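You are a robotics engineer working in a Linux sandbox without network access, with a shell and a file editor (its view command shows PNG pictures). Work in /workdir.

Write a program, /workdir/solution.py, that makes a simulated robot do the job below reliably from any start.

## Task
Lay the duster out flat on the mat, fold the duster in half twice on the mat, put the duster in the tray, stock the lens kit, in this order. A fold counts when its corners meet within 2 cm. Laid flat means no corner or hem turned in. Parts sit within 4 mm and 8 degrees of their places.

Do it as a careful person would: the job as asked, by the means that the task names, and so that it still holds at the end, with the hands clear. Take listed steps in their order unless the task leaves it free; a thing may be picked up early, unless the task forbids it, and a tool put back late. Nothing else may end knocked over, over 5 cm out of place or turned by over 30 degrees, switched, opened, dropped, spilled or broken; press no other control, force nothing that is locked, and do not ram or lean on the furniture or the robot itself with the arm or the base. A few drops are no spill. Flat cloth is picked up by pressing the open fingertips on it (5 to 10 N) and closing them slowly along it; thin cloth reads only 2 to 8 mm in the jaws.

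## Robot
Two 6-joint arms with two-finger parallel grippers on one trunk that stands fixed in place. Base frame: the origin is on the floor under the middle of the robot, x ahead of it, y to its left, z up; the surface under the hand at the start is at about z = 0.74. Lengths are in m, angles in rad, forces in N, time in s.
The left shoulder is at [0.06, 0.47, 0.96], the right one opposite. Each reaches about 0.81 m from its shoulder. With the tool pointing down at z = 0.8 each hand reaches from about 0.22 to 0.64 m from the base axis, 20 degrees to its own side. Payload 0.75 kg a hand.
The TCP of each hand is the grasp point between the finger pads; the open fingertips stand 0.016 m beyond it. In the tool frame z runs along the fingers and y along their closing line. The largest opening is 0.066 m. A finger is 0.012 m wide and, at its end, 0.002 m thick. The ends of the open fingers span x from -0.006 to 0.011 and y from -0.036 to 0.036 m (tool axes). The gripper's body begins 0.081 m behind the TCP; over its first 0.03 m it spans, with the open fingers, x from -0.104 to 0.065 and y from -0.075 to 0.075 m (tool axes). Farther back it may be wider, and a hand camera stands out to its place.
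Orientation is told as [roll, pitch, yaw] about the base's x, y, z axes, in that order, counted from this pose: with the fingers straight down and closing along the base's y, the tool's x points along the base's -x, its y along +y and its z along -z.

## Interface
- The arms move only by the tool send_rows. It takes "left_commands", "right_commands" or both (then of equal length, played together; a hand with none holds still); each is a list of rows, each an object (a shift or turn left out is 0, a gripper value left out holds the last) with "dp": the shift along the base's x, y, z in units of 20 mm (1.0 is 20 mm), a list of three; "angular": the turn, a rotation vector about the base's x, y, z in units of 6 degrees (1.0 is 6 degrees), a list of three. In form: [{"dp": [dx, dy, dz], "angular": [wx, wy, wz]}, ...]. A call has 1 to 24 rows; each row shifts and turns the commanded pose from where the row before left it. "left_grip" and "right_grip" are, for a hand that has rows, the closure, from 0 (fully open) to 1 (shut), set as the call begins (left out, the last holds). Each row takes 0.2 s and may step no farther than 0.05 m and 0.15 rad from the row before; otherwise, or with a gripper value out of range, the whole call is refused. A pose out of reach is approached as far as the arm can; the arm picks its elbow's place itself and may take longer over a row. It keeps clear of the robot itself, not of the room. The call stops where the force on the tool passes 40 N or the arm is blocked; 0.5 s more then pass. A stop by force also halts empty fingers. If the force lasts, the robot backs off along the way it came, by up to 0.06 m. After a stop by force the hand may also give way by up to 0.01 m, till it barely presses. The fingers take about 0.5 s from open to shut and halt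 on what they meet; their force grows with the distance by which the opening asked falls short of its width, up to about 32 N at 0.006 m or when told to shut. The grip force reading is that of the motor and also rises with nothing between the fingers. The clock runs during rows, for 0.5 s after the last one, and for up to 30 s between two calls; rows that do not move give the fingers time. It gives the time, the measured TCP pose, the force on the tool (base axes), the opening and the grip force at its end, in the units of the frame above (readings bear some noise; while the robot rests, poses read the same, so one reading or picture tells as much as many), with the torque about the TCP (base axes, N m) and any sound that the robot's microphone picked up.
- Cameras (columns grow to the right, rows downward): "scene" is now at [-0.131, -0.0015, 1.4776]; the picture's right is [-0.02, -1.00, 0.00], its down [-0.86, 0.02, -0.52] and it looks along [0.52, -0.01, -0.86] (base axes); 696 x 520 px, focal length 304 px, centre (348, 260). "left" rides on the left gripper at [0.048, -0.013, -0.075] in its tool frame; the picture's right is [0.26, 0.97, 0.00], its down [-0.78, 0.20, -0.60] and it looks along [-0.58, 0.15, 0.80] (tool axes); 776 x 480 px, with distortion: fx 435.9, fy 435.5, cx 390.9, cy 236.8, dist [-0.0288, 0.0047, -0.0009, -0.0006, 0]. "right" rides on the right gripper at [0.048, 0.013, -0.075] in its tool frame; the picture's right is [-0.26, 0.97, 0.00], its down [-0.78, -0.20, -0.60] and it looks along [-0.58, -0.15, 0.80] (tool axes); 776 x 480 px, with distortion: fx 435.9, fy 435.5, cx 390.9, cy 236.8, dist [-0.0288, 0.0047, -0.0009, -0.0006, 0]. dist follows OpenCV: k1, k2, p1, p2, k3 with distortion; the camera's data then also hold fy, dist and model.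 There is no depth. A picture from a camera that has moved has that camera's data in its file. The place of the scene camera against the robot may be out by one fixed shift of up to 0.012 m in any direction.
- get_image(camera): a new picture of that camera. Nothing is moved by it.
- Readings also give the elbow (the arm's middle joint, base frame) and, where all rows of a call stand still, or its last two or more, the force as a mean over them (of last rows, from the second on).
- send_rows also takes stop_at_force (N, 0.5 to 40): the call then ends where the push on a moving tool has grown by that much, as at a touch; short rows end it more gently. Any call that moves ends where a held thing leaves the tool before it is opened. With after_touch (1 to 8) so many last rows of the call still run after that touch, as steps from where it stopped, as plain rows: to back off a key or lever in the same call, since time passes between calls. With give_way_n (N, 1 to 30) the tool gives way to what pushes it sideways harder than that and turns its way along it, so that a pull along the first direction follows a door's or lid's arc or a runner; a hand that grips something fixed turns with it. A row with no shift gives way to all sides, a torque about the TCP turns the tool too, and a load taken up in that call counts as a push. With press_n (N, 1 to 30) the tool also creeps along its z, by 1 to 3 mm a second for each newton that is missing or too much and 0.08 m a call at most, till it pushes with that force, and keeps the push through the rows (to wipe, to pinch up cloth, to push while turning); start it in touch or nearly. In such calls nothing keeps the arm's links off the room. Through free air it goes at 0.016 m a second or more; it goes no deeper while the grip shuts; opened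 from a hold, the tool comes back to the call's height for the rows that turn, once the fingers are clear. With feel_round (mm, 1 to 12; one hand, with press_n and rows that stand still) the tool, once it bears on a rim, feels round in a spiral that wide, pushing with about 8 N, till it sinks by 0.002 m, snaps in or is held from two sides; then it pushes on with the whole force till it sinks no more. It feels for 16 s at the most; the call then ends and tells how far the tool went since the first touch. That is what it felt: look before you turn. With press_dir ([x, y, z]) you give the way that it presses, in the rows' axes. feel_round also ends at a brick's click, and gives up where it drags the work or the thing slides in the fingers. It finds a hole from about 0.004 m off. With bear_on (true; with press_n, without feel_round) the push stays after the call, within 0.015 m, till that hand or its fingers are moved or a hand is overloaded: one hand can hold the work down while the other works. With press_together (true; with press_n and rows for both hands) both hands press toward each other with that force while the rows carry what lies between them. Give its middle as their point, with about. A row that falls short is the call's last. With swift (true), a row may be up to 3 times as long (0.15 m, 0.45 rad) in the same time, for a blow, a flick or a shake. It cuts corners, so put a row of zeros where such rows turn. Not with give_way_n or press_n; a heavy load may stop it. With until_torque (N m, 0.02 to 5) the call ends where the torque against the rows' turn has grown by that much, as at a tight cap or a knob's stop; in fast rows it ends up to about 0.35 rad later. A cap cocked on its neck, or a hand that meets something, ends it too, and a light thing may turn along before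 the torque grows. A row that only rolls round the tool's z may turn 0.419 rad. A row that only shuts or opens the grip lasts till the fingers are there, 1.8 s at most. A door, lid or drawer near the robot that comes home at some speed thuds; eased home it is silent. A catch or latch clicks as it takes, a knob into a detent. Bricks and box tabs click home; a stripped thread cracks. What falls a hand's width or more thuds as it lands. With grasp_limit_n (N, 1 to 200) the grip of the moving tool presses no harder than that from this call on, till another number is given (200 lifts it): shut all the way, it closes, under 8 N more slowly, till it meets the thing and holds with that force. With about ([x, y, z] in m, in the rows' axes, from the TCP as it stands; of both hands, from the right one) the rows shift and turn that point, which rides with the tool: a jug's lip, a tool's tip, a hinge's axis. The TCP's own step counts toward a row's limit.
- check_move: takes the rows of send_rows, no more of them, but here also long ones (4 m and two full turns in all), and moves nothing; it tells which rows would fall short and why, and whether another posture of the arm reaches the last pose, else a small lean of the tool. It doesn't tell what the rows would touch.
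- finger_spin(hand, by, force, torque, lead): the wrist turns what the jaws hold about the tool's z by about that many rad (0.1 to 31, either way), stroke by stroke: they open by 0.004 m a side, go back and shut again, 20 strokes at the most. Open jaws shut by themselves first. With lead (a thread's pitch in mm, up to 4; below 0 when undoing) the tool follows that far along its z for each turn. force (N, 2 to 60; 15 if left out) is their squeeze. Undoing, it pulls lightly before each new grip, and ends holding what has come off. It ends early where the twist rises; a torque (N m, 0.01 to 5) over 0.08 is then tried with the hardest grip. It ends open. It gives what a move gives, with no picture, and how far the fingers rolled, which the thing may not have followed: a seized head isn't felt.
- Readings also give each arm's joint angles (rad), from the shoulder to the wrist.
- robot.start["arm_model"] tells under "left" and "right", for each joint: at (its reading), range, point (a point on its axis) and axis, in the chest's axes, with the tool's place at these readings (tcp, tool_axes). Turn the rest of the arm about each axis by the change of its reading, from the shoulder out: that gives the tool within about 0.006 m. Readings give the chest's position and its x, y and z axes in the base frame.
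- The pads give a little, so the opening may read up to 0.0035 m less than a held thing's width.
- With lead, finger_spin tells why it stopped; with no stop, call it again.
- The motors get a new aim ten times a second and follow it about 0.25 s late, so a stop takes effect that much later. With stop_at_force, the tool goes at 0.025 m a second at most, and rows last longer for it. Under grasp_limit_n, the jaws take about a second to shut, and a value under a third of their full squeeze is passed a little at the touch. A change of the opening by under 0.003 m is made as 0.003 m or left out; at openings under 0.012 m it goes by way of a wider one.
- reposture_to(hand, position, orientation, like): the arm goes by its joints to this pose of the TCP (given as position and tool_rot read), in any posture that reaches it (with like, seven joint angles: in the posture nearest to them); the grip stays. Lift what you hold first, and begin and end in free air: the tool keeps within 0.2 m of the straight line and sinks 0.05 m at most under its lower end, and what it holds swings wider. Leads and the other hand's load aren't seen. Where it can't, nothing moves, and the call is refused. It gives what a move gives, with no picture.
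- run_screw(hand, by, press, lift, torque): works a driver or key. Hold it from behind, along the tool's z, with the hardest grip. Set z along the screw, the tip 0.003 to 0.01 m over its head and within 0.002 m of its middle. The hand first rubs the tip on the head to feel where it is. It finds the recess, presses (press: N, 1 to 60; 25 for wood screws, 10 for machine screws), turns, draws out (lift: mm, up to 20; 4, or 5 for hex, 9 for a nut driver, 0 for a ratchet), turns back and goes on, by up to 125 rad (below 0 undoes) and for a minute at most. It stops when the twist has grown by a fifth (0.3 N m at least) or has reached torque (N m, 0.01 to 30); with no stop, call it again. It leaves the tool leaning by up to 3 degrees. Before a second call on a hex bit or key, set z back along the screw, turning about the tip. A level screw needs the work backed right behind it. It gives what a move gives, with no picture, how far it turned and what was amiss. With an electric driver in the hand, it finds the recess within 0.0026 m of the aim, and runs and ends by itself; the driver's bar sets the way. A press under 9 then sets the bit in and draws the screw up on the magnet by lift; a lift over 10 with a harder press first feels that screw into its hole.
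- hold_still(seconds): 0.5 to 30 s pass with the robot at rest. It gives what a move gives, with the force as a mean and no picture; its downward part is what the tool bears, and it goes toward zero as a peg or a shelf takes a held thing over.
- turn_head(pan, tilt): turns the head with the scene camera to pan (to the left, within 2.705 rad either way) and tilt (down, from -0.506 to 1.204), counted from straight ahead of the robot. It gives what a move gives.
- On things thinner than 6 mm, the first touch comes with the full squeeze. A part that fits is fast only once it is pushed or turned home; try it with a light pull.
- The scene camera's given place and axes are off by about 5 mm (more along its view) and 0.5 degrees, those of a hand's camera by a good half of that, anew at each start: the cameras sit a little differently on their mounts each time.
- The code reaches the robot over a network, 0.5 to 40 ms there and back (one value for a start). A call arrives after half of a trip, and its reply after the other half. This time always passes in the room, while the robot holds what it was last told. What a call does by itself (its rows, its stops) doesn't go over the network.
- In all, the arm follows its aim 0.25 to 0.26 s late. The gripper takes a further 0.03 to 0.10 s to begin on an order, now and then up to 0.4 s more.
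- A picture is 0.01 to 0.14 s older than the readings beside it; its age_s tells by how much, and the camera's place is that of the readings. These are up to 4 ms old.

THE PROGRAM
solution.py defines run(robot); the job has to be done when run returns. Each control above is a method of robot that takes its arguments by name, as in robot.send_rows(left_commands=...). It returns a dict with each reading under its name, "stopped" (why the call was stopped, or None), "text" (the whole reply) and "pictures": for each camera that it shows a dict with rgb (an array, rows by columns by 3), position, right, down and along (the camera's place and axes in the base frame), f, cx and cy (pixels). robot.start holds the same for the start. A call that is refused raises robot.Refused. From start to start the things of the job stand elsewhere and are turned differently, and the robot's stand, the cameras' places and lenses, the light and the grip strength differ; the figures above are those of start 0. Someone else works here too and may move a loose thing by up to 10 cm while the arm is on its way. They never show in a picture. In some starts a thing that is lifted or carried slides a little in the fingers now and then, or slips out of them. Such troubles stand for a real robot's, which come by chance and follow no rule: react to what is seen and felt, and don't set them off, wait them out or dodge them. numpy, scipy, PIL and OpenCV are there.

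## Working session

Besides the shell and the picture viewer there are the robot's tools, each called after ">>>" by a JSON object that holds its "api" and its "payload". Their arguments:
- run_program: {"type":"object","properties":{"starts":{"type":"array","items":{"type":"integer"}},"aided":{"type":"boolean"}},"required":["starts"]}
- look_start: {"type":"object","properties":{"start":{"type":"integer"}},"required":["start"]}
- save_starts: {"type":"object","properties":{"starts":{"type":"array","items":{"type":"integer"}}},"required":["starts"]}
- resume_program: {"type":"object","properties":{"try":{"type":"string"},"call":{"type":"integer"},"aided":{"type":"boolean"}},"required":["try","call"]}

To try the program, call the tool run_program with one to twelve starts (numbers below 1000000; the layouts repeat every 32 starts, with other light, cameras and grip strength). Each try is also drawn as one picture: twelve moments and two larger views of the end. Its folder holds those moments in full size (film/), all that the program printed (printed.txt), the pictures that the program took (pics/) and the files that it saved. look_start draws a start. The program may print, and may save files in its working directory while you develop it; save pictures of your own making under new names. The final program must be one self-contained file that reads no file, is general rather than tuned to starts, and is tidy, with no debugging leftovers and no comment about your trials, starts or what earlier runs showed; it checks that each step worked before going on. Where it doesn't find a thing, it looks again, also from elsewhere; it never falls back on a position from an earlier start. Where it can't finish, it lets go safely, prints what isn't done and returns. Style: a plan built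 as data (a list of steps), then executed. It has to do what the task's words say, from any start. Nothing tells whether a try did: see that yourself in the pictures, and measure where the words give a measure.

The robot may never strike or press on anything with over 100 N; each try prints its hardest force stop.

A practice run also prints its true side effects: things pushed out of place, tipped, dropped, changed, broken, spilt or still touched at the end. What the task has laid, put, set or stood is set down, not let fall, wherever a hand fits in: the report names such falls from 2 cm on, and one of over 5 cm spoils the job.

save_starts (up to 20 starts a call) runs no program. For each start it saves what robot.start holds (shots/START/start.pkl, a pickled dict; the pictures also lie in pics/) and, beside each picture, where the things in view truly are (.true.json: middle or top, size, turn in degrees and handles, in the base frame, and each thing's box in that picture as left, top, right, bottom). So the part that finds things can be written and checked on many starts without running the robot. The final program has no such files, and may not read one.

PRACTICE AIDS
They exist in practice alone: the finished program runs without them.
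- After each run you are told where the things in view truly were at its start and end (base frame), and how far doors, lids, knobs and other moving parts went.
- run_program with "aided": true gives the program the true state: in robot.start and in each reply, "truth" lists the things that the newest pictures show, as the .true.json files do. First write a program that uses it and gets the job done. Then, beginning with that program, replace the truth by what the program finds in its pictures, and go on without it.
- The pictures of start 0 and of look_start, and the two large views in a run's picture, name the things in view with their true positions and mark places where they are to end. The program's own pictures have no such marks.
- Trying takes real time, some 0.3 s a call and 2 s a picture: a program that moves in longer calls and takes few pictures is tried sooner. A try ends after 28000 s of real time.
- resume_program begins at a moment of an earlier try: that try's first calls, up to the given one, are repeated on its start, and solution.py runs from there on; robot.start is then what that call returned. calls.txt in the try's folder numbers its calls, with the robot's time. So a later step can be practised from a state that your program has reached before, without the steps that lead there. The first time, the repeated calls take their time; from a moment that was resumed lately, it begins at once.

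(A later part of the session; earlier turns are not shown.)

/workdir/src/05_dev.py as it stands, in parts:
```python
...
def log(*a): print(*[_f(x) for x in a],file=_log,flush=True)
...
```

```bash
cd /workdir; python3 - <<'E'
import glob,re
for f in sorted(glob.glob('runs/12[5-7]_start*/log.txt')):
    L=open(f).read().split('\n')
    n=0
    for i,l in enumerate(L):
        if l.startswith('AIR'):
            w=l.split(); 
            if float(w[2])>0.0001 and (float(w[3])<12 or (n==0 and '127' in f)):
                h=w[1][0]; out=[]
                for k in L[i-4:i+14]:
                    m=re.match(r'  > (\d+) ([\d.]+) ',k)
                    mm=re.search(r' %s \[.*?\] \[.*?\] F\[.*?\] w([\d.]+)/([\d.]+)'%h,k)
                    if m and mm: out.append(f"{m.group(1)}@{m.group(2)} {float(mm.group(1))*1000:.1f}/{mm.group(2)}")
                print(f[5:17],h,*out[:8],sep=' | ')
            n+=1
E
```

```text
125_start56/ | r | 146@193.0 65.5/0.1 | 147@198.5 1.8/1.3 | 148@199.4 1.8/1.5 | 150@200.6 66.0/0.1 | 151@202.3 66.0/0.2 | 155@207.8 66.0/0.0 | 157@208.7 66.0/0.1 | 159@209.8 66.0/0.3
125_start56/ | r | 317@411.1 65.5/0.0 | 318@416.6 6.5/4.6 | 319@417.5 6.5/4.1 | 321@420.7 6.8/5.9 | 322@421.8 6.8/5.7 | 326@431.5 7.0/6.5 | 327@433.6 7.0/6.0
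125_start58/ | r | 287@390.1 65.5/0.0 | 288@395.7 2.6/6.3 | 289@396.6 2.6/6.6 | 291@400.2 2.6/6.4 | 292@401.5 2.6/6.0 | 296@410.6 2.6/6.3 | 297@412.8 2.6/5.8
125_start58/ | r | 404@548.3 65.5/0.1 | 405@553.8 2.6/7.0 | 406@554.8 2.6/6.7 | 408@559.2 2.6/6.4 | 409@560.6 2.6/6.4 | 413@569.4 2.4/6.5 | 414@571.5 2.4/6.5
126_start65/ | r | 185@247.7 65.8/0.0 | 186@253.2 1.8/4.2 | 187@254.1 1.8/4.6 | 189@259.0 1.8/4.4 | 190@260.4 1.8/4.3 | 192@263.2 1.8/3.8 | 193@266.7 1.8/3.9
126_start66/ | l | 331@450.7 66.1/0.1 | 332@456.2 1.8/5.1 | 333@457.1 1.8/5.1 | 335@460.9 1.8/5.4 | 336@462.1 1.8/5.2 | 338@464.7 1.8/4.5 | 339@468.6 1.8/4.7 | 340@469.3 1.8/5.2
126_start68/ | r | 50@63.2 66.1/0.0 | 51@68.8 1.7/12.2 | 52@69.7 1.7/11.5 | 54@72.7 1.7/11.8 | 55@74.0 1.7/11.2 | 59@83.4 1.7/11.2 | 60@85.5 1.7/11.5
126_start76/ | r | 45@58.5 66.0/0.0 | 46@64.1 2.3/5.1 | 47@65.0 2.3/5.6 | 49@68.2 2.3/5.4 | 50@69.4 2.3/5.4 | 54@78.8 2.3/4.5 | 55@80.9 2.3/5.6
127_start100 | r | 46@54.3 66.0/0.0 | 47@55.6 1.5/33.5 | 48@56.5 1.5/33.1 | 50@59.9 1.5/33.6 | 51@61.2 1.5/33.1 | 55@69.9 1.5/33.2 | 56@72.0 1.5/32.9
127_start100 | l | 232@320.4 66.0/0.1 | 233@325.9 1.8/10.2 | 234@326.8 1.8/10.9 | 236@330.6 1.8/11.1 | 237@331.9 1.8/10.3 | 241@341.0 1.8/10.7 | 242@343.1 1.8/10.9
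127_start101 | r | 44@58.8 66.1/0.0 | 45@60.1 1.7/32.8 | 46@61.0 1.7/32.5 | 48@64.7 1.7/33.0 | 49@66.1 1.7/33.5 | 53@75.1 1.7/32.5 | 54@77.2 1.7/32.7
127_start104 | r | 45@55.6 65.9/0.1 | 46@61.1 1.9/7.9 | 47@62.0 1.9/8.3 | 49@65.2 1.9/8.3 | 50@67.1 1.9/8.9 | 54@75.8 1.9/8.7 | 55@77.9 1.9/8.5
127_start104 | l | 68@90.7 65.9/0.2 | 69@96.2 1.9/5.8 | 70@97.2 1.9/5.9 | 72@101.3 1.9/6.7 | 73@103.1 1.9/5.9 | 75@105.9 1.9/6.2 | 76@109.3 1.9/6.1 | 77@110.0 1.9/5.7
127_start105 | r | 45@54.4 66.0/0.1 | 46@55.7 1.2/33.1 | 47@56.6 1.2/33.3 | 49@60.0 1.2/33.0 | 50@60.9 1.2/33.1 | 54@69.8 1.0/33.0 | 55@71.9 1.0/32.9
127_start108 | r | 49@60.1 66.0/0.1 | 50@61.4 1.6/21.5 | 51@62.3 1.6/20.9 | 53@65.5 1.6/21.6 | 54@66.6 1.6/20.8 | 58@76.0 1.6/21.2 | 59@78.1 1.6/21.3
127_start109 | r | 483@634.4 65.6/0.1 | 484@639.9 0.2/0.4 | 485@640.8 0.2/0.1 | 487@642.0 66.0/0.1 | 488@643.6 66.0/0.2 | 492@649.0 66.0/0.0 | 494@650.0 66.0/0.0 | 496@650.9 66.0/0.0
127_start110 | r | 41@55.3 66.0/0.2 | 42@60.9 2.3/4.6 | 43@61.8 2.3/4.1 | 45@65.4 2.3/4.4 | 46@66.7 2.3/3.5 | 50@75.7 2.3/4.3 | 51@77.8 2.3/4.1
127_start110 | r | 463@633.1 65.7/0.0 | 464@638.6 2.2/9.1 | 465@639.6 2.2/8.9 | 467@643.0 2.2/9.0 | 468@644.5 2.2/8.9 | 470@647.1 2.2/8.9 | 471@650.8 2.2/9.2
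127_start96/ | r | 42@57.9 66.0/0.0 | 43@59.4 1.6/32.5 | 44@60.4 1.6/33.0 | 46@63.7 1.6/32.9 | 47@64.4 1.6/32.6 | 51@73.3 1.6/32.5 | 52@75.4 1.6/32.2
127_start96/ | r | 192@268.1 65.5/0.1 | 193@273.6 1.8/2.2 | 194@274.5 1.8/2.4 | 196@277.7 1.8/2.0 | 197@278.4 1.8/1.5 | 201@287.3 1.8/1.6 | 202@289.4 1.8/1.3 | 203@294.7 1.8/2.4
127_start97/ | r | 43@54.5 66.1/0.1 | 44@55.7 1.4/22.4 | 45@56.6 1.4/21.8 | 47@60.0 1.4/21.4 | 48@61.4 1.4/21.8 | 52@70.3 1.4/21.9 | 53@72.5 1.4/21.7
127_start98/ | r | 47@60.7 66.0/0.0 | 48@62.2 1.3/32.9 | 49@63.1 1.3/33.0 | 51@66.7 1.3/33.2 | 52@67.6 1.3/33.2 | 56@76.3 1.3/32.9 | 57@78.5 1.3/32.7
127_start98/ | l | 459@635.3 66.0/0.1 | 460@640.8 1.7/6.9 | 461@641.7 1.7/6.5 | 463@645.5 1.7/6.3 | 464@646.7 1.7/6.6 | 466@649.2 1.7/6.7 | 467@652.6 1.7/6.7 | 468@653.4 1.7/6.7
127_start99/ | r | 45@60.3 66.0/0.0 | 46@61.5 6.3/32.9 | 47@62.4 6.3/33.6 | 49@65.7 6.0/32.7 | 50@66.7 6.0/33.2 | 54@75.5 5.0/33.2 | 55@77.6 5.0/33.0
```

```bash
cd /workdir; awk '/^STEP stock the swab/{p=1} p' runs/127_start105/log.txt | grep '^  > \|^SEAT' | sed -n '18,60p' | cut -c1-150; python3 dev/m.py 127_start105 4 400 k 116 127
```

```text
SEAT swab tube [-6.936, -1.729, -4.95] [1.67, 1.914] 0.2086 0.2086 [[-9.0, -6.0, 0.0], 1]
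  > 414 554.7 r [0.592, -0.315, 0.789] [55, 14, 20] F[-0.9, -0.6, 3.4] w0.0226/19.7  
SEAT swab tube [1.937, 2.377, -2.927] [1.597, 0.909] 0.187 0.1899 [[-0.0, -0.0, 3.0], 1]
  > 416 556.8 r [0.59, -0.314, 0.792] [55, 13, 20] F[-3.6, -0.3, 0.6] w0.0226/19.5  
SEAT swab tube [1.604, -0.809, -3.847] [2.096, 0.557] 0.1938 0.1927 [[-2.0, -2.0, 1.0], 2]
  > 418 559.0 r [0.593, -0.314, 0.8] [55, 16, 20] F[0.5, 1.1, 0.8] w0.0226/19.8  
SEAT swab tube [-3.148, -2.173, -10.087] [-0.486, 0.095] 0.2167 0.2167 [[-4.0, -2.0, -8.0], 2]
  > 420 561.2 r [0.59, -0.318, 0.8] [55, 16, 20] F[0.4, 0.2, 1.1] w0.0226/19.3  
SEAT swab tube [-0.082, 1.745, -10.482] [-0.721, 0.155] 0.1999 0.1973 [[-1.0, 1.0, -8.0], 2]
  > 422 563.3 r [0.587, -0.314, 0.801] [55, 16, 20] F[-1.0, -0.1, 0.3] w0.0226/19.2  
SEAT swab tube [2.436, -1.012, -11.785] [-0.641, 0.27] 0.2141 0.2141 [[2.0, -2.0, -8.0], 2]
  > 424 565.5 r [0.588, -0.317, 0.798] [55, 16, 20] F[-1.8, -0.3, 1.0] w0.0226/19.4  
SEAT swab tube [1.902, 1.476, -8.627] [-0.222, 0.27] 0.2176 0.1934 [[2.0, 1.0, -6.0], 2]
  > 426 567.0 r [0.589, -0.317, 0.785] [55, 16, 20] F[-5.0, -2.1, 5.4] w0.0226/19.2  
SEAT swab tube [0.519, 0.715, 5.182] [-0.753, 0.142] 0.1302 0.0888 [[0.0, 1.0, 7.0], 2]
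  > 428 568.4 r [0.596, -0.315, 0.785] [55, 17, 20] F[-8.5, -3.2, 16.7] w0.0226/19.1  
  > 429 569.7 r [0.596, -0.315, 0.785] [55, 17, 20] F[3.1, 0.8, 6.1] w0.0226/19.3  
SEAT swab tube [-5.277, 0.34, 6.664] [-2.139, -0.214] 0.1033 0.1146 [[1.0, 1.0, 8.0], 3]
  > 431 571.2 r [0.585, -0.315, 0.795] [55, 14, 20] F[0.3, -1.0, -2.0] w0.0226/19.4  
SEAT swab tube [3.722, 0.817, -6.148] [0.954, 0.511] 0.1998 0.1991 [[3.0, 1.0, -3.0], 1]
  > 433 573.4 r [0.591, -0.315, 0.817] [55, 16, 20] F[0.0, 0.5, 0.4] w0.0226/19.2  
SEAT swab tube [-2.356, 0.525, -27.491] [-0.942, -0.058] 0.2856 0.2852 [[-3.0, 1.0, -24.0], 2]
  > 435 575.5 r [0.586, -0.318, 0.805] [55, 16, 20] F[-0.4, -0.8, 1.3] w0.0226/19.5  
SEAT swab tube [2.506, 3.57, -17.086] [-0.728, 0.217] 0.1941 0.1596 [[2.0, 3.0, -13.0], 2]
  > 437 577.7 r [0.585, -0.315, 0.8] [55, 16, 20] F[0.1, -0.2, 0.8] w0.0226/19.4  
SEAT swab tube [2.774, 0.516, -9.357] [-0.569, 0.343] 0.228 0.2248 [[3.0, 1.0, -7.0], 2]
  > 439 579.3 r [0.587, -0.316, 0.785] [55, 16, 20] F[-4.1, -2.6, 8.3] w0.0226/19.5  
SEAT swab tube [-0.122, 0.183, 5.157] [-1.606, 0.058] 0.1363 0.0832 [[1.0, 1.0, 8.0], 2]
  > 441 580.6 r [0.593, -0.314, 0.784] [55, 18, 20] F[-7.9, -2.2, 18.3] w0.0226/18.9  
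  > 442 582.0 r [0.593, -0.314, 0.785] [55, 18, 20] F[3.5, 0.9, 6.5] w0.0226/19.2  
SEAT swab tube [-5.036, 1.093, 5.317] [-2.912, -0.402] 0.1262 0.1076 [[1.0, 0.0, 8.0], 3]
  > 444 583.3 r [0.583, -0.314, 0.797] [55, 15, 20] F[3.7, 1.5, -1.4] w0.0226/18.9  
SEAT swab tube [3.711, 0.704, -7.692] [0.375, 0.595] 0.2071 0.1928 [[2.0, 0.0, -5.0], 1]
  > 446 585.5 r [0.586, -0.314, 0.813] [55, 16, 20] F[-1.9, -1.5, 0.2] w0.0226/19.6  
SEAT swab tube [0.174, -0.545, -20.634] [-1.219, -0.041] 0.2318 0.1965 [[-1.0, -1.0, -17.0], 2]
  > 448 587.7 r [0.586, -0.312, 0.807] [55, 16, 20] F[0.3, -0.4, 1.1] w0.0226/19.8  
SEAT swab tube [-1.412, -2.588, -14.255] [-1.574, 0.147] 0.2594 0.2578 [[-1.0, -2.0, -11.0], 3]
  > 450 589.8 r [0.584, -0.313, 0.807] [55, 16, 20] F[0.3, -0.8, 1.2] w0.0226/19.0  
SEAT swab tube [1.732, -1.291, -14.902] [-1.734, -0.085] 0.2723 0.2723 [[2.0, -1.0, -11.0], 3]
  > 452 591.6 r [0.584, -0.314, 0.786] [55, 17, 20] F[-2.4, -1.2, 6.5] w0.0226/19.1  
SEAT swab tube [0.79, -0.875, 6.154] [-2.28, -0.254] 0.1505 0.1268 [[1.0, -1.0, 9.0], 3]
  > 454 593.0 r [0.588, -0.313, 0.786] [55, 18, 21] F[-7.7, -3.8, 20.6] w0.0226/19.9  
  > 455 594.3 r [0.589, -0.314, 0.785] [55, 18, 20] F[3.3, -0.3, 4.9] w0.0226/19.1  Traceback (most recent call last):
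  File "/workdir/dev/m.py", line 15, in <module>
    W=Image.new('RGB',(w*max(map(len,rows)),sum(hs)))
                         ~~~^^^^^^^^^^^^^^^
ValueError: max() iterable argument is empty
```

```bash
cd /workdir; cat dev/f7.py; python3 dev/f7.py 127; python3 dev/f7.py 126; grep -h '^SHUT\|^PINCH' runs/12[67]_start*/log.txt | grep -c . ; grep -h '^SHUT' runs/12[67]_start*/log.txt | awk '{printf "%s %.1f/%s; ", substr($3,1,1),$4*1000,$5}'; echo; grep -h -B3 '^R shut' runs/12[67]_start*/log.txt | grep '^  > ' | grep -o 'w0[0-9./]*' | tr '\n' ' '
```

```text
import re,sys,glob,ast,numpy as np
def arr(l,k=0):
    m=re.findall(r'\[\[.*?\]\]',l); return np.array(ast.literal_eval(m[k]))
rows=[]
for run in sys.argv[1:]:
  for f in sorted(glob.glob(f'runs/{run}_start*/log.txt')):
    L=open(f).read().split('\n'); cur=None
    for l in L:
        if l.startswith('R flat'): cur={'flat':arr(l),'n':f[5:17]}
        elif cur is None: continue
        elif l.startswith('R hung'): cur['hung']=arr(l)
        elif l.startswith('R doubled'): cur['dbl']=arr(l); rows.append(cur)
        elif l.startswith('R far'): cur['far']=arr(l)
        elif l.startswith('R end'): cur['end']=arr(l)
        elif l.startswith('R quartered'): cur['q']=np.array(ast.literal_eval(re.findall(r'\[\[0\..*?\]\]',l)[-1]))
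        elif l.startswith('SLACK'): cur['slack']=l.split()[1]
out=[]
for c in rows:
    h=c['hung']; d=c['dbl']; fl=c['flat']
    near=np.argsort(d[:,0])[:2]; far=np.argsort(d[:,0])[2:]
    if d[far,0].min()-d[near,0].max()<0.2: continue
    # upper = larger y when hung (sum over both)
    def pair(p): return p[np.argsort(h[p,1])]
    # use adjacency: lower near & lower far are adjacent corners
    best=None
    for n in (near,near[::-1]):
        for fa in (far,far[::-1]):
            if (n[0]-fa[0])%2==1:
                sc=h[n[1],1]+h[fa[1],1]-h[n[0],1]-h[fa[0],1]
                if best is None or sc>best[0]: best=(sc,n,fa)
    _,n,fa=best
    sn=(d[n[1]]-d[n[0]])[:2]*1000; sf=(d[fa[1]]-d[fa[0]])[:2]*1000
    s=f"{c['n']} upper was x={fl[[n[1],fa[1]],0].mean():.2f} near y={fl[n,1].mean():.2f} near {sn.round()} far {sf.round()} sx {(sn[0]+sf[0])/2:5.1f} rot {(sn[1]-sf[1])/2:5.1f} sy {(sn[1]+sf[1])/2:5.1f}"
    e=c.get('q',c.get('end'))
    if e is not None:
        o=e[fa[0]]; s+=' | 2nd '+str(((e[fa[1]]-o)[:2]*1000).round())+' inner '+str(((e[n[1]]-o)[:2]*1000).round())+' top '+str(((e[n[0]]-o)[:2]*1000).round())+f" max {np.linalg.norm(e[:,None,:2]-e[:,:2],axis=2).max()*1000:.0f}"
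    print(s); out.append([(sn[0]+sf[0])/2,(sn[1]-sf[1])/2,(sn[1]+sf[1])/2])
out=np.array(out); print(out.mean(0),out.std(0)); print(np.corrcoef(out.T))
127_start100 upper was x=0.28 near y=0.00 near [3. 1.] far [-19. -12.] sx  -8.0 rot   6.5 sy  -5.5
127_start104 upper was x=0.33 near y=0.04 near [ 8. -5.] far [-2. -1.] sx   3.0 rot  -2.0 sy  -3.0 | 2nd [-4.  4.] inner [-5. -1.] top [-17.   5.] max 18
127_start105 upper was x=0.33 near y=-0.07 near [11.  5.] far [2. 0.] sx   6.5 rot   2.5 sy   2.5 | 2nd [0. 1.] inner [3. 5.] top [-6.  6.] max 9
127_start108 upper was x=0.29 near y=-0.03 near [0. 2.] far [ -5. -10.] sx  -2.5 rot   6.0 sy  -4.0 | 2nd [-5. -4.] inner [  6. -17.] top [-13.  -1.] max 25
127_start109 upper was x=0.28 near y=-0.00 near [6. 4.] far [4. 3.] sx   5.0 rot   0.5 sy   3.5 | 2nd [2. 3.] inner [-1. 15.] top [-3. 18.] max 18
127_start109 upper was x=0.28 near y=0.00 near [7. 2.] far [1. 2.] sx   4.0 rot   0.0 sy   2.0 | 2nd [0. 2.] inner [23. -1.] top [19. -1.] max 23
127_start112 upper was x=0.29 near y=-0.07 near [ 4. -2.] far [ 3. -1.] sx   3.5 rot  -0.5 sy  -1.5
127_start97/ upper was x=0.28 near y=0.00 near [-8.  3.] far [-9. 10.] sx  -8.5 rot  -3.5 sy   6.5 | 2nd [-19.  17.] inner [2. 8.] top [-27.   6.] max 29
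127_start98/ upper was x=0.34 near y=-0.07 near [ 6. 21.] far [5. 5.] sx   5.5 rot   8.0 sy  13.0 | 2nd [1. 7.] inner [-1. 17.] top [  7. -18.] max 36
127_start98/ upper was x=0.33 near y=-0.07 near [22. 37.] far [20.  9.] sx  21.0 rot  14.0 sy  23.0
127_start99/ upper was x=0.28 near y=-0.08 near [ 0. -2.] far [0. 0.] sx   0.0 rot  -1.0 sy  -1.0 | 2nd [-3.  1.] inner [-5.  2.] top [-4. -3.] max 5
[2.68181818 2.77272727 3.22727273] [7.62255245 5.02432101 8.01522312]
[[1.         0.54584774 0.72247225]
 [0.54584774 1.         0.58877882]
 [0.72247225 0.58877882 1.        ]]
126_start64/ upper was x=0.28 near y=-0.08 near [-1.  0.] far [-1. -2.] sx  -1.0 rot   1.0 sy  -1.0 | 2nd [1. 0.] inner [ 24. -27.] top [  2. -10.] max 36
126_start65/ upper was x=0.28 near y=0.00 near [8. 3.] far [12.  1.] sx  10.0 rot   1.0 sy   2.0 | 2nd [3. 1.] inner [4. 0.] top [-6.  4.] max 11
126_start66/ upper was x=0.33 near y=-0.07 near [10.  6.] far [ 2. -3.] sx   6.0 rot   4.5 sy   1.5 | 2nd [-2.  0.] inner [-8.  6.] top [-22.  10.] max 24
126_start68/ upper was x=0.28 near y=0.01 near [-4.  0.] far [-1. -3.] sx  -2.5 rot   1.5 sy  -1.5 | 2nd [2. 4.] inner [24.  1.] top [7. 5.] max 24
126_start69/ upper was x=0.29 near y=0.00 near [1. 2.] far [-3.  2.] sx  -1.0 rot   0.0 sy   2.0 | 2nd [-3.  4.] inner [10.  2.] top [-7.  6.] max 17
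126_start70/ upper was x=0.28 near y=0.00 near [-15. -13.] far [-11.   6.] sx -13.0 rot  -9.5 sy  -3.5
126_start71/ upper was x=0.29 near y=-0.07 near [-1.  2.] far [ 0. -5.] sx  -0.5 rot   3.5 sy  -1.5 | 2nd [-1. -3.] inner [ 16. -13.] top [-1. -5.] max 21
126_start71/ upper was x=0.28 near y=-0.07 near [3. 1.] far [-2. -2.] sx   0.5 rot   1.5 sy  -0.5 | 2nd [-5.  0.] inner [11. -2.] top [-6. -1.] max 17
126_start74/ upper was x=0.27 near y=0.00 near [4. 2.] far [3. 3.] sx   3.5 rot  -0.5 sy   2.5 | 2nd [-9.  6.] inner [19. -5.] top [-1.  1.] max 30
126_start76/ upper was x=0.29 near y=-0.03 near [16. -6.] far [ 9. -1.] sx  12.5 rot  -2.5 sy  -3.5 | 2nd [3. 2.] inner [4. 5.] top [-1. 10.] max 10
126_start77/ upper was x=0.27 near y=0.00 near [ 2. -7.] far [-4. -1.] sx  -1.0 rot  -3.0 sy  -4.0 | 2nd [-4.  1.] inner [15. -6.] top [ 6. -1.] max 20
126_start94/ upper was x=0.28 near y=0.09 near [-15.  -9.] far [-9. -3.] sx -12.0 rot  -3.0 sy  -6.0
[ 0.125      -0.45833333 -1.125     ] [7.22877641 3.54999022 2.63885234]
[[1.         0.5242413  0.52613913]
 [0.5242413  1.         0.56987603]
 [0.52613913 0.56987603 1.        ]]
215
l 2.0/12.1; r 2.3/5.4; l 1.8/29.1; r 1.8/33.0; l 2.1/7.4; r 2.1/23.6; l 1.7/30.1; r 1.7/33.1; r 3.2/28.1; l 1.5/32.8; r 2.2/10.4; r 3.7/12.6; l 1.5/33.3; r 1.8/32.3; l 2.0/9.7; r 0.0/0.1; r 1.8/32.6; l 1.8/32.9; r 1.8/32.9; l 1.8/32.6; r 2.1/12.2; l 1.4/33.0; r 3.4/32.9; l 1.7/33.7; r 2.1/8.6; l 2.0/8.9; r 2.0/21.0; r 3.6/9.7; l 2.1/8.7; r 2.3/5.2; r 2.6/22.9; l 2.0/13.3; r 2.0/23.8; l 2.0/20.3; r 2.2/9.0; l 2.2/9.8; r 0.0/22.7; r 1.9/28.6; r 3.3/24.8; l 1.9/18.6; r 2.2/16.9; r 3.1/14.1; l 2.3/2.2; r 2.3/3.7; l 2.2/3.0; r 1.8/27.6; l 1.8/28.2; r 2.2/8.6; l 1.9/7.9; r 1.9/30.9; l 2.0/3.7; r 2.2/8.3; l 2.2/6.3; r 2.2/8.0; l 1.3/32.9; r 7.9/22.5; l 1.7/8.3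; r 0.0/25.9; r 1.7/33.1; l 1.5/32.9; r 2.0/24.8; r 2.7/32.5; 
w0.0019/32.7 w0.0019/33.1 w0.0018/33.1 w0.0018/32.8 w0.0021/24.2 w0.0021/24.2 w0.002/33.1 w0.002/33.2 w0.002/33.6 w0.002/32.7 w0.0018/32.4 w0.0018/32.8 w0.0018/32.8 w0.0018/32.9 w0.0021/32.6 w0.0021/32.9 w0.002/24.4 w0.002/24.1 w0.002/22.9 w0.002/23.2 w0.0019/29.4 w0.0019/29.0 w0.0019/33.1 w0.0019/32.9 w0.0021/21.1 w0.0021/20.5 w0.002/28.4 w0.002/28.3 w0.002/28.0 w0.002/28.0 w0.0019/11.5 w0.0019/11.5 w0.002/21.8 w0.002/22.2 w0.0026/11.4 w0.0026/11.3 w0.002/6.5 w0.002/6.7 
```

```bash
cd /workdir; cat > solution.py <<'E'
def run(robot):
    still=[{"dp":[0,0,0],"angular":[0,0,0]}]
    t=[robot.start["time"]]
    def go(tag,n=1,**kw):
        s=robot.send_rows(right_commands=still*n,**kw)
        print(tag,kw,round(s["time"]-t[0],1),s["right_width"],s["right_grip_force"]); t[0]=s["time"]
    go("plain",right_grip=1)
    go("wait",2)
    go("open",right_grip=0)
    go("200",right_grip=1,grasp_limit_n=200)
    go("again plain",right_grip=1)
    go("again 2 rows",3,right_grip=1)
    go("again 200",right_grip=1,grasp_limit_n=200)
    go("open",right_grip=0)
    go("plain after 200",right_grip=1)
    go("open",right_grip=0)
    go("30",right_grip=1,grasp_limit_n=30)
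    go("200",3,right_grip=1,grasp_limit_n=200)
    go("plain",3,right_grip=1)
    go("0.99",3,right_grip=0.99)
    go("plain",3,right_grip=1)
E
```

```text
(no output)
```

>>> {"api": "resume_program", "payload": {"try": "127_start110", "call": 41, "aided": true}}

```text
start 110: the program ran to its end; ended at 76 s after 15 calls; force stops 0; side effects: lens cloth is still touched; picture: runs/128_start110/film.png
truly, at the start (base frame, m): duster middle [0.509, 0.165, 0.761], its own corners [[0.508, 0.244, 0.741], [0.549, 0.175, 0.741], [0.508, 0.023, 0.741], [0.456, 0.162, 0.742]], 20% lying open; mat top [0.463, 0.189, 0.741], turned -90.0 degrees; tray top [0.403, -0.136, 0.744], turned -90.0 degrees; lens spray bottle middle [0.441, -0.347, 0.788], turned 104.0 degrees; lens brush middle [0.614, -0.277, 0.79], turned -124.0 degrees; air blower middle [0.531, -0.345, 0.79], turned -158.0 degrees; swab tube middle [0.404, -0.297, 0.78], turned -96.0 degrees; tray middle [0.435, -0.136, 0.752], turned -90.0 degrees
truly, at the end (base frame, m): duster middle [0.399, 0.074, 1.244], its own corners [[0.398, 0.077, 1.234], [0.436, 0.048, 1.061], [0.408, 0.044, 1.128], [0.409, 0.098, 1.4]], 11% lying open; mat top [0.463, 0.189, 0.741], turned -90.0 degrees; tray top [0.403, -0.136, 0.744], turned -90.0 degrees; lens spray bottle middle [0.441, -0.347, 0.788], turned 104.0 degrees; lens brush middle [0.614, -0.277, 0.79], turned -124.0 degrees; air blower middle [0.531, -0.345, 0.79], turned -158.0 degrees; swab tube middle [0.404, -0.297, 0.78], turned -96.0 degrees; tray middle [0.435, -0.136, 0.752], turned -90.0 degrees; leaflet middle [0.77, -0.078, 0.873], turned -97.0 degrees
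plain {'right_grip': 1} 5.6 0.0023 4.1
wait {} 0.9 0.0023 4.0
open {'right_grip': 0} 0.9 0.066 0.1
200 {'right_grip': 1, 'grasp_limit_n': 200} 1.5 0.0018 32.8
again plain {'right_grip': 1} 0.8 0.0018 32.8
again 2 rows {'right_grip': 1} 1.1 0.0018 32.9
again 200 {'right_grip': 1, 'grasp_limit_n': 200} 0.7 0.0018 33.0
open {'right_grip': 0} 1.1 0.066 0.1
plain after 200 {'right_grip': 1} 1.2 0.0017 33.1
open {'right_grip': 0} 1.1 0.066 0.0
30 {'right_grip': 1, 'grasp_limit_n': 30} 1.5 0.0014 32.3
200 {'right_grip': 1, 'grasp_limit_n': 200} 1.1 0.0014 31.8
plain {'right_grip': 1} 1.2 0.0014 32.2
0.99 {'right_grip': 0.99} 1.1 0.0014 31.7
plain {'right_grip': 1} 1.1 0.0014 32.4
```

```bash
cd /workdir; awk '/^STEP stock the swab/{p=1} p' runs/127_start105/log.txt | grep '^  > \|^SEAT' | sed -n '5,20p' | cut -c1-150; for f in runs/12[3-7]_start*/log.txt; do grep -H '^SEAT' $f | awk -v f=$f '{n=$2$3; if(n!=p){print substr(f,6,12), $0}; p=n}' ; done | sed 's/runs[^:]*://' | cut -c1-150 | tail -30; sed -n 1,60p dev/sub.py
```

```text
  > 397 536.8 r [0.436, -0.436, 0.846] [-6, 22, -3] F[0.2, -0.3, 1.9] w0.0655/0.0  
  > 399 538.9 r [0.459, -0.432, 0.793] [-6, 22, -3] F[0.0, -0.8, 2.2] w0.0502/0.1  
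  > 401 539.7 r [0.46, -0.431, 0.789] [-6, 22, -2] F[0.5, 1.2, 1.1] w0.0502/0.0  
  > 403 541.8 r [0.459, -0.431, 0.787] [-6, 22, -2] F[-0.3, -0.6, 4.5] w0.0228/19.3  
  > 404 546.3 r [0.599, -0.311, 0.817] [55, 12, 18] F[0.8, 0.4, 0.2] w0.0228/19.4  
SEAT swab tube [0.709, -0.33, -14.008] [1.835, 1.082] 0.1839 0.1839 [[-4.0, -3.0, -5.0], 1]
  > 406 548.1 r [0.605, -0.308, 0.811] [55, 14, 19] F[-7.0, -2.8, 19.3] w0.0228/19.4  
SEAT swab tube [-6.36, -2.103, -6.17] [0.78, 1.467] 0.2244 0.2188 [[-8.0, -6.0, 0.0], 0]
  > 408 549.7 r [0.61, -0.306, 0.805] [55, 15, 19] F[-6.7, -1.8, 23.0] w0.0228/20.1  
SEAT swab tube [-12.501, -4.085, -4.241] [1.299, 1.659] 0.2403 0.2404 [[-13.0, -7.0, 0.0], 0]
  > 410 551.1 r [0.612, -0.305, 0.793] [55, 15, 19] F[-5.8, -1.6, 22.9] w0.023/21.2  
SEAT swab tube [-12.649, -4.001, -4.492] [0.928, 1.625] 0.2189 0.1734 [[-14.0, -8.0, 0.0], 0]
  > 412 552.5 r [0.606, -0.306, 0.792] [55, 14, 19] F[6.0, 2.0, 7.5] w0.0226/19.5  
SEAT swab tube [-6.936, -1.729, -4.95] [1.67, 1.914] 0.2086 0.2086 [[-9.0, -6.0, 0.0], 1]
  > 414 554.7 r [0.592, -0.315, 0.789] [55, 14, 20] F[-0.9, -0.6, 3.4] w0.0226/19.7  
SEAT swab tube [1.937, 2.377, -2.927] [1.597, 0.909] 0.187 0.1899 [[-0.0, -0.0, 3.0], 1]
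127_start104 SEAT lens spray bottle [4.844, 3.89, -13.584] [2.216, 3.037] 0.1189 0.1182 [[4.0, 1.0, -12.0], 2]
127_start104 SEAT lens brush [-2.022, -0.641, -17.674] [-0.101, 0.197] 0.1885 0.1593 [[-2.0, -1.0, -15.0], 0]
127_start104 SEAT air blower [-0.633, -1.989, -18.636] [-1.361, -0.075] 0.3464 0.3471 [[-1.0, -2.0, -16.0], 0]
127_start105 SEAT lens spray bottle [2.211, 2.951, -11.849] [0.754, 0.04] 0.299 0.2968 [[2.0, 3.0, -12.0], 0]
127_start105 SEAT lens brush [-1.725, 4.639, -24.958] [0.649, -0.21] 0.2314 0.2261 [[-2.0, 5.0, -23.0], 1]
127_start105 SEAT air blower [-2.347, -0.568, -18.325] [-0.726, -0.734] 0.3288 0.3173 [[-3.0, 0.0, -16.0], 1]
127_start105 SEAT swab tube [0.709, -0.33, -14.008] [1.835, 1.082] 0.1839 0.1839 [[-4.0, -3.0, -5.0], 1]
127_start99/ SEAT lens spray bottle [-7.17, 1.376, -27.676] [0.452, -0.128] 0.1477 0.1459 [[-6.0, 2.0, -27.0], 1]
127_start99/ SEAT lens brush [-2.482, -0.178, -25.605] [0.9, -0.373] 0.233 0.228 [[-3.0, 1.0, -24.0], 1]
127_start99/ SEAT air blower [3.176, -0.078, -13.669] [0.454, 0.175] 0.3734 0.3734 [[2.0, 0.0, -12.0], 1]
127_start99/ SEAT swab tube [-4.744, -0.255, -23.157] [-0.611, -0.738] 0.2544 0.2412 [[-4.0, -0.0, -21.0], 1]
def sub(p,*pairs):
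    s=open(p).read()
    for a,b in pairs:
        assert s.count(a)==1,(p,a,s.count(a)); s=s.replace(a,b)
    open(p,'w').write(s)
```

```bash
cd /workdir; grep -h '^R quartered\|^R intray' runs/12[3-7]_start*/log.txt | cut -c1-70; echo; grep -h '^R doubled' runs/12[67]_start*/log.txt | sed 's/\[\[0\..*\]\] \[\[/[[/' | sed 's/\], 0\..*seen/ seen/' | cut -c1-110; grep -h '^SHEET flat' -B2 runs/12[67]_start*/log.txt | grep '^TOP' | awk '{print $(NF-1)}' | tr '\n' ' '
```

```text
R quartered [0.156, 0.159, 0.159, 0.153] [0.001, 0.005, 0.004, 0.002] 
R quartered [0.162, 0.154, 0.157, 0.164] [0.005, 0.01, 0.005, 0.004] 0
R intray [0.11, 0.098] 0.0278 [[7.0, 12.0, 18.0], 0.25, 0.778] [[0.372
R quartered [0.162, 0.162, 0.157, 0.164] [0.007, 0.01, 0.004, 0.005] 0
R intray [0.113, 0.092] 0.0269 [[6.0, 7.0, 8.0], 0.24, 0.774] [[0.328,
R quartered [0.158, 0.161, 0.161, 0.152] [0.005, 0.012, 0.003, 0.005] 
R intray [0.111, 0.091] 0.027 [[4.0, 10.0, 10.0], 0.24, 0.781] [[0.342
R quartered [0.153, 0.153, 0.158, 0.139] [0.004, 0.005, 0.004, 0.003] 
R intray [0.104, 0.087] 0.0248 [[9.0, 11.0, 14.0], 0.23, 0.778] [[0.33
R quartered [0.178, 0.167, 0.166, 0.145] [0.002, 0.009, 0.008, 0.006] 
R intray [0.109, 0.106] 0.0289 [[215.0, 216.0, 220.0], 0.24, 0.774] [[
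R quartered [0.161, 0.168, 0.159, 0.174] [0.025, 0.008, 0.007, 0.008] 
R quartered [0.154, 0.168, 0.16, 0.15] [0.015, 0.008, 0.006, 0.001] 0.
R intray [0.107, 0.097] 0.0278 [[21.0, 28.0, 49.0], 0.25, 0.784] [[0.3
R quartered [0.157, 0.173, 0.16, 0.165] [0.003, 0.008, 0.005, 0.004] 0
R intray [0.103, 0.099] 0.0293 [[16.0, 29.0, 32.0], 0.27, 0.769] [[0.3
R quartered [0.163, 0.166, 0.16, 0.145] [0.004, 0.012, 0.004, 0.003] 0
R intray [0.107, 0.098] 0.0297 [[9.0, 9.0, 12.0], 0.24, 0.771] [[0.378
R quartered 0.038 [[28.0, 35.0, 36.0], 0.25, 0.764] [[0.485, 0.209, 0.
R quartered 0.0113 [[7.0, 9.0, 11.0], 0.27, 0.765] [[0.474, 0.241, 0.7
R quartered 0.0276 [[15.0, 22.0, 24.0], 0.23, 0.772] [[0.505, 0.234, 0
R quartered 0.0172 [[17.0, 22.0, 24.0], 0.26, 0.758] [[0.479, 0.238, 0
R quartered 0.0175 [[10.0, 13.0, 17.0], 0.27, 0.762] [[0.48, 0.235, 0.
R intray 0.025 [[20.0, 22.0, 26.0], 0.2, 0.785] [[0.345, -0.058, 0.745
R quartered 0.0245 [[11.0, 16.0, 17.0], 0.25, 0.759] [[0.47, 0.237, 0.
R quartered 0.0316 [[20.0, 21.0, 30.0], 0.26, 0.76] [[0.463, 0.243, 0.
R quartered 0.007 [[7.0, 9.0, 10.0], 0.26, 0.765] [[0.47, 0.237, 0.742
R intray 0.0114 [[7.0, 9.0, 9.0], 0.24, 0.772] [[0.342, -0.118, 0.746]
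R quartered 0.0138 [[10.0, 16.0, 20.0], 0.26, 0.761] [[0.484, 0.236, 0
R intray 0.0238 [[14.0, 19.0, 22.0], 0.25, 0.779] [[0.351, -0.045, 0.7
R quartered 0.0168 0.0018 [[13.0, 13.0, 18.0], 0.26, 0.757] [[0.503, 0
R intray 0.0084 [[8.0, 8.0, 9.0], 0.24, 0.769] [[0.379, -0.03, 0.745],
R quartered 0.0092 0.002 [[8.0, 8.0, 9.0], 0.26, 0.762] [[0.482, 0.238
R intray 0.0098 [[8.0, 8.0, 8.0], 0.24, 0.776] [[0.383, -0.176, 0.751]
R quartered 0.0274 0.0024 [[17.0, 18.0, 25.0], 0.26, 0.764] [[0.465, 0
R quartered 0.0049 0.0197 [[4.0, 23.0, 23.0], 0.26, 0.758] [[0.495, 0.
R quartered 0.0335 0.0069 [[14.0, 28.0, 29.0], 0.26, 0.777] [[0.487, 0
R quartered 0.0379 0.0049 [[19.0, 26.0, 36.0], 0.25, 0.772] [[0.486, 0
R quartered 0.0077 0.0013 [[4.0, 5.0, 5.0], 0.24, 0.761] [[0.469, 0.23
R intray 0.0174 [[8.0, 9.0, 13.0], 0.23, 0.781] [[0.337, -0.164, 0.745

R doubled 337 [[2.0, 313.0, 314.0 seen [1, 2, -4, 128, 137]
R doubled 355 [[12.0, 312.0, 320.0 seen [16, 6, 4, 133, 138]
R doubled 241 [[12.0, 318.0, 320.0 seen [5, 14, 2, 122, 132]
R doubled 220 [[4.0, 313.0, 314.0 seen [5, 1, -3, 135, 134]
R doubled 163 [[4.0, 313.0, 314.0 seen [4, 8, -3, 134, 131]
R doubled 314 [[20.0, 314.0, 325.0 seen [3, 24, 8, 127, 126]
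R doubled 187 [[5.0, 313.0, 313.0 seen [5, 1, -2, 123, 137]
R doubled 371 [[3.0, 313.0, 315.0 seen [3, 1, -1, 138, 137]
R doubled 305 [[4.0, 315.0, 318.0 seen [2, 1, 2, 141, 137]
R doubled 217 [[17.0, 311.0, 320.0 seen [2, 21, 4, 138, 135]
R doubled 215 [[7.0, 313.0, 315.0 seen [5, 11, -2, 140, 140]
R doubled 245 [[17.0, 308.0, 317.0 seen [12, 23, 0, 109, 120]
R doubled 491 [[22.0, 314.0, 317.0 seen [1, 1, -1, 135, 135]
R doubled 265 [[9.0, 312.0, 314.0 seen [2, 9, -2, 123, 137]
R doubled 234 [[12.0, 317.0, 319.0 seen [4, 3, 4, 141, 137]
R doubled 176 [[11.0, 315.0, 315.0 seen [17, 1, -1, 135, 138]
R doubled 213 [[7.0, 311.0, 315.0 seen [1, 7, -2, 142, 131]
R doubled 415 [[7.0, 317.0, 318.0 seen [3, 6, 0, 143, 135]
R doubled 387 [[4.0, 309.0, 312.0 seen [11, 8, -4, 138, 139]
R doubled 166 [[13.0, 316.0, 324.0 seen [12, 1, 7, 139, 134]
R doubled 172 [[22.0, 312.0, 317.0 seen [1, 3, -5, 133, 140]
R doubled 377 [[43.0, 316.0, 337.0 seen [1, 43, -1, 140, 154]
R doubled 192 [[2.0, 314.0, 314.0 seen [2, 3, -2, 129, 139]
0.95, 0.95, 0.99, 0.99, 0.99, 0.99, 0.95, 0.95, 1.0, 1.0, 1.0, 1.0, 0.99, 1.0, 1.0, 1.0, 1.0, 1.0, 1.0, 0.97, 0.97, 0.97, 0.97, 0.97, 0.97, 1.0, 1.0, 0.97, 0.97, 0.98, 0.98, 0.97, 1.0, 1.0, 0.99, 0.99, 0.97, 0.97, 0.86, 0.94, 0.71, 0.99, 0.99, 0.97, 0.99, 0.99, 0.99, 0.99, 1.0, 1.0, 0.99, 0.99, 0.99, 0.99, 0.96, 0.96, 1.0, 1.0, 0.93, 0.93, 1.0, 1.0, 0.99, 0.99, 1.0, 1.0, 
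```

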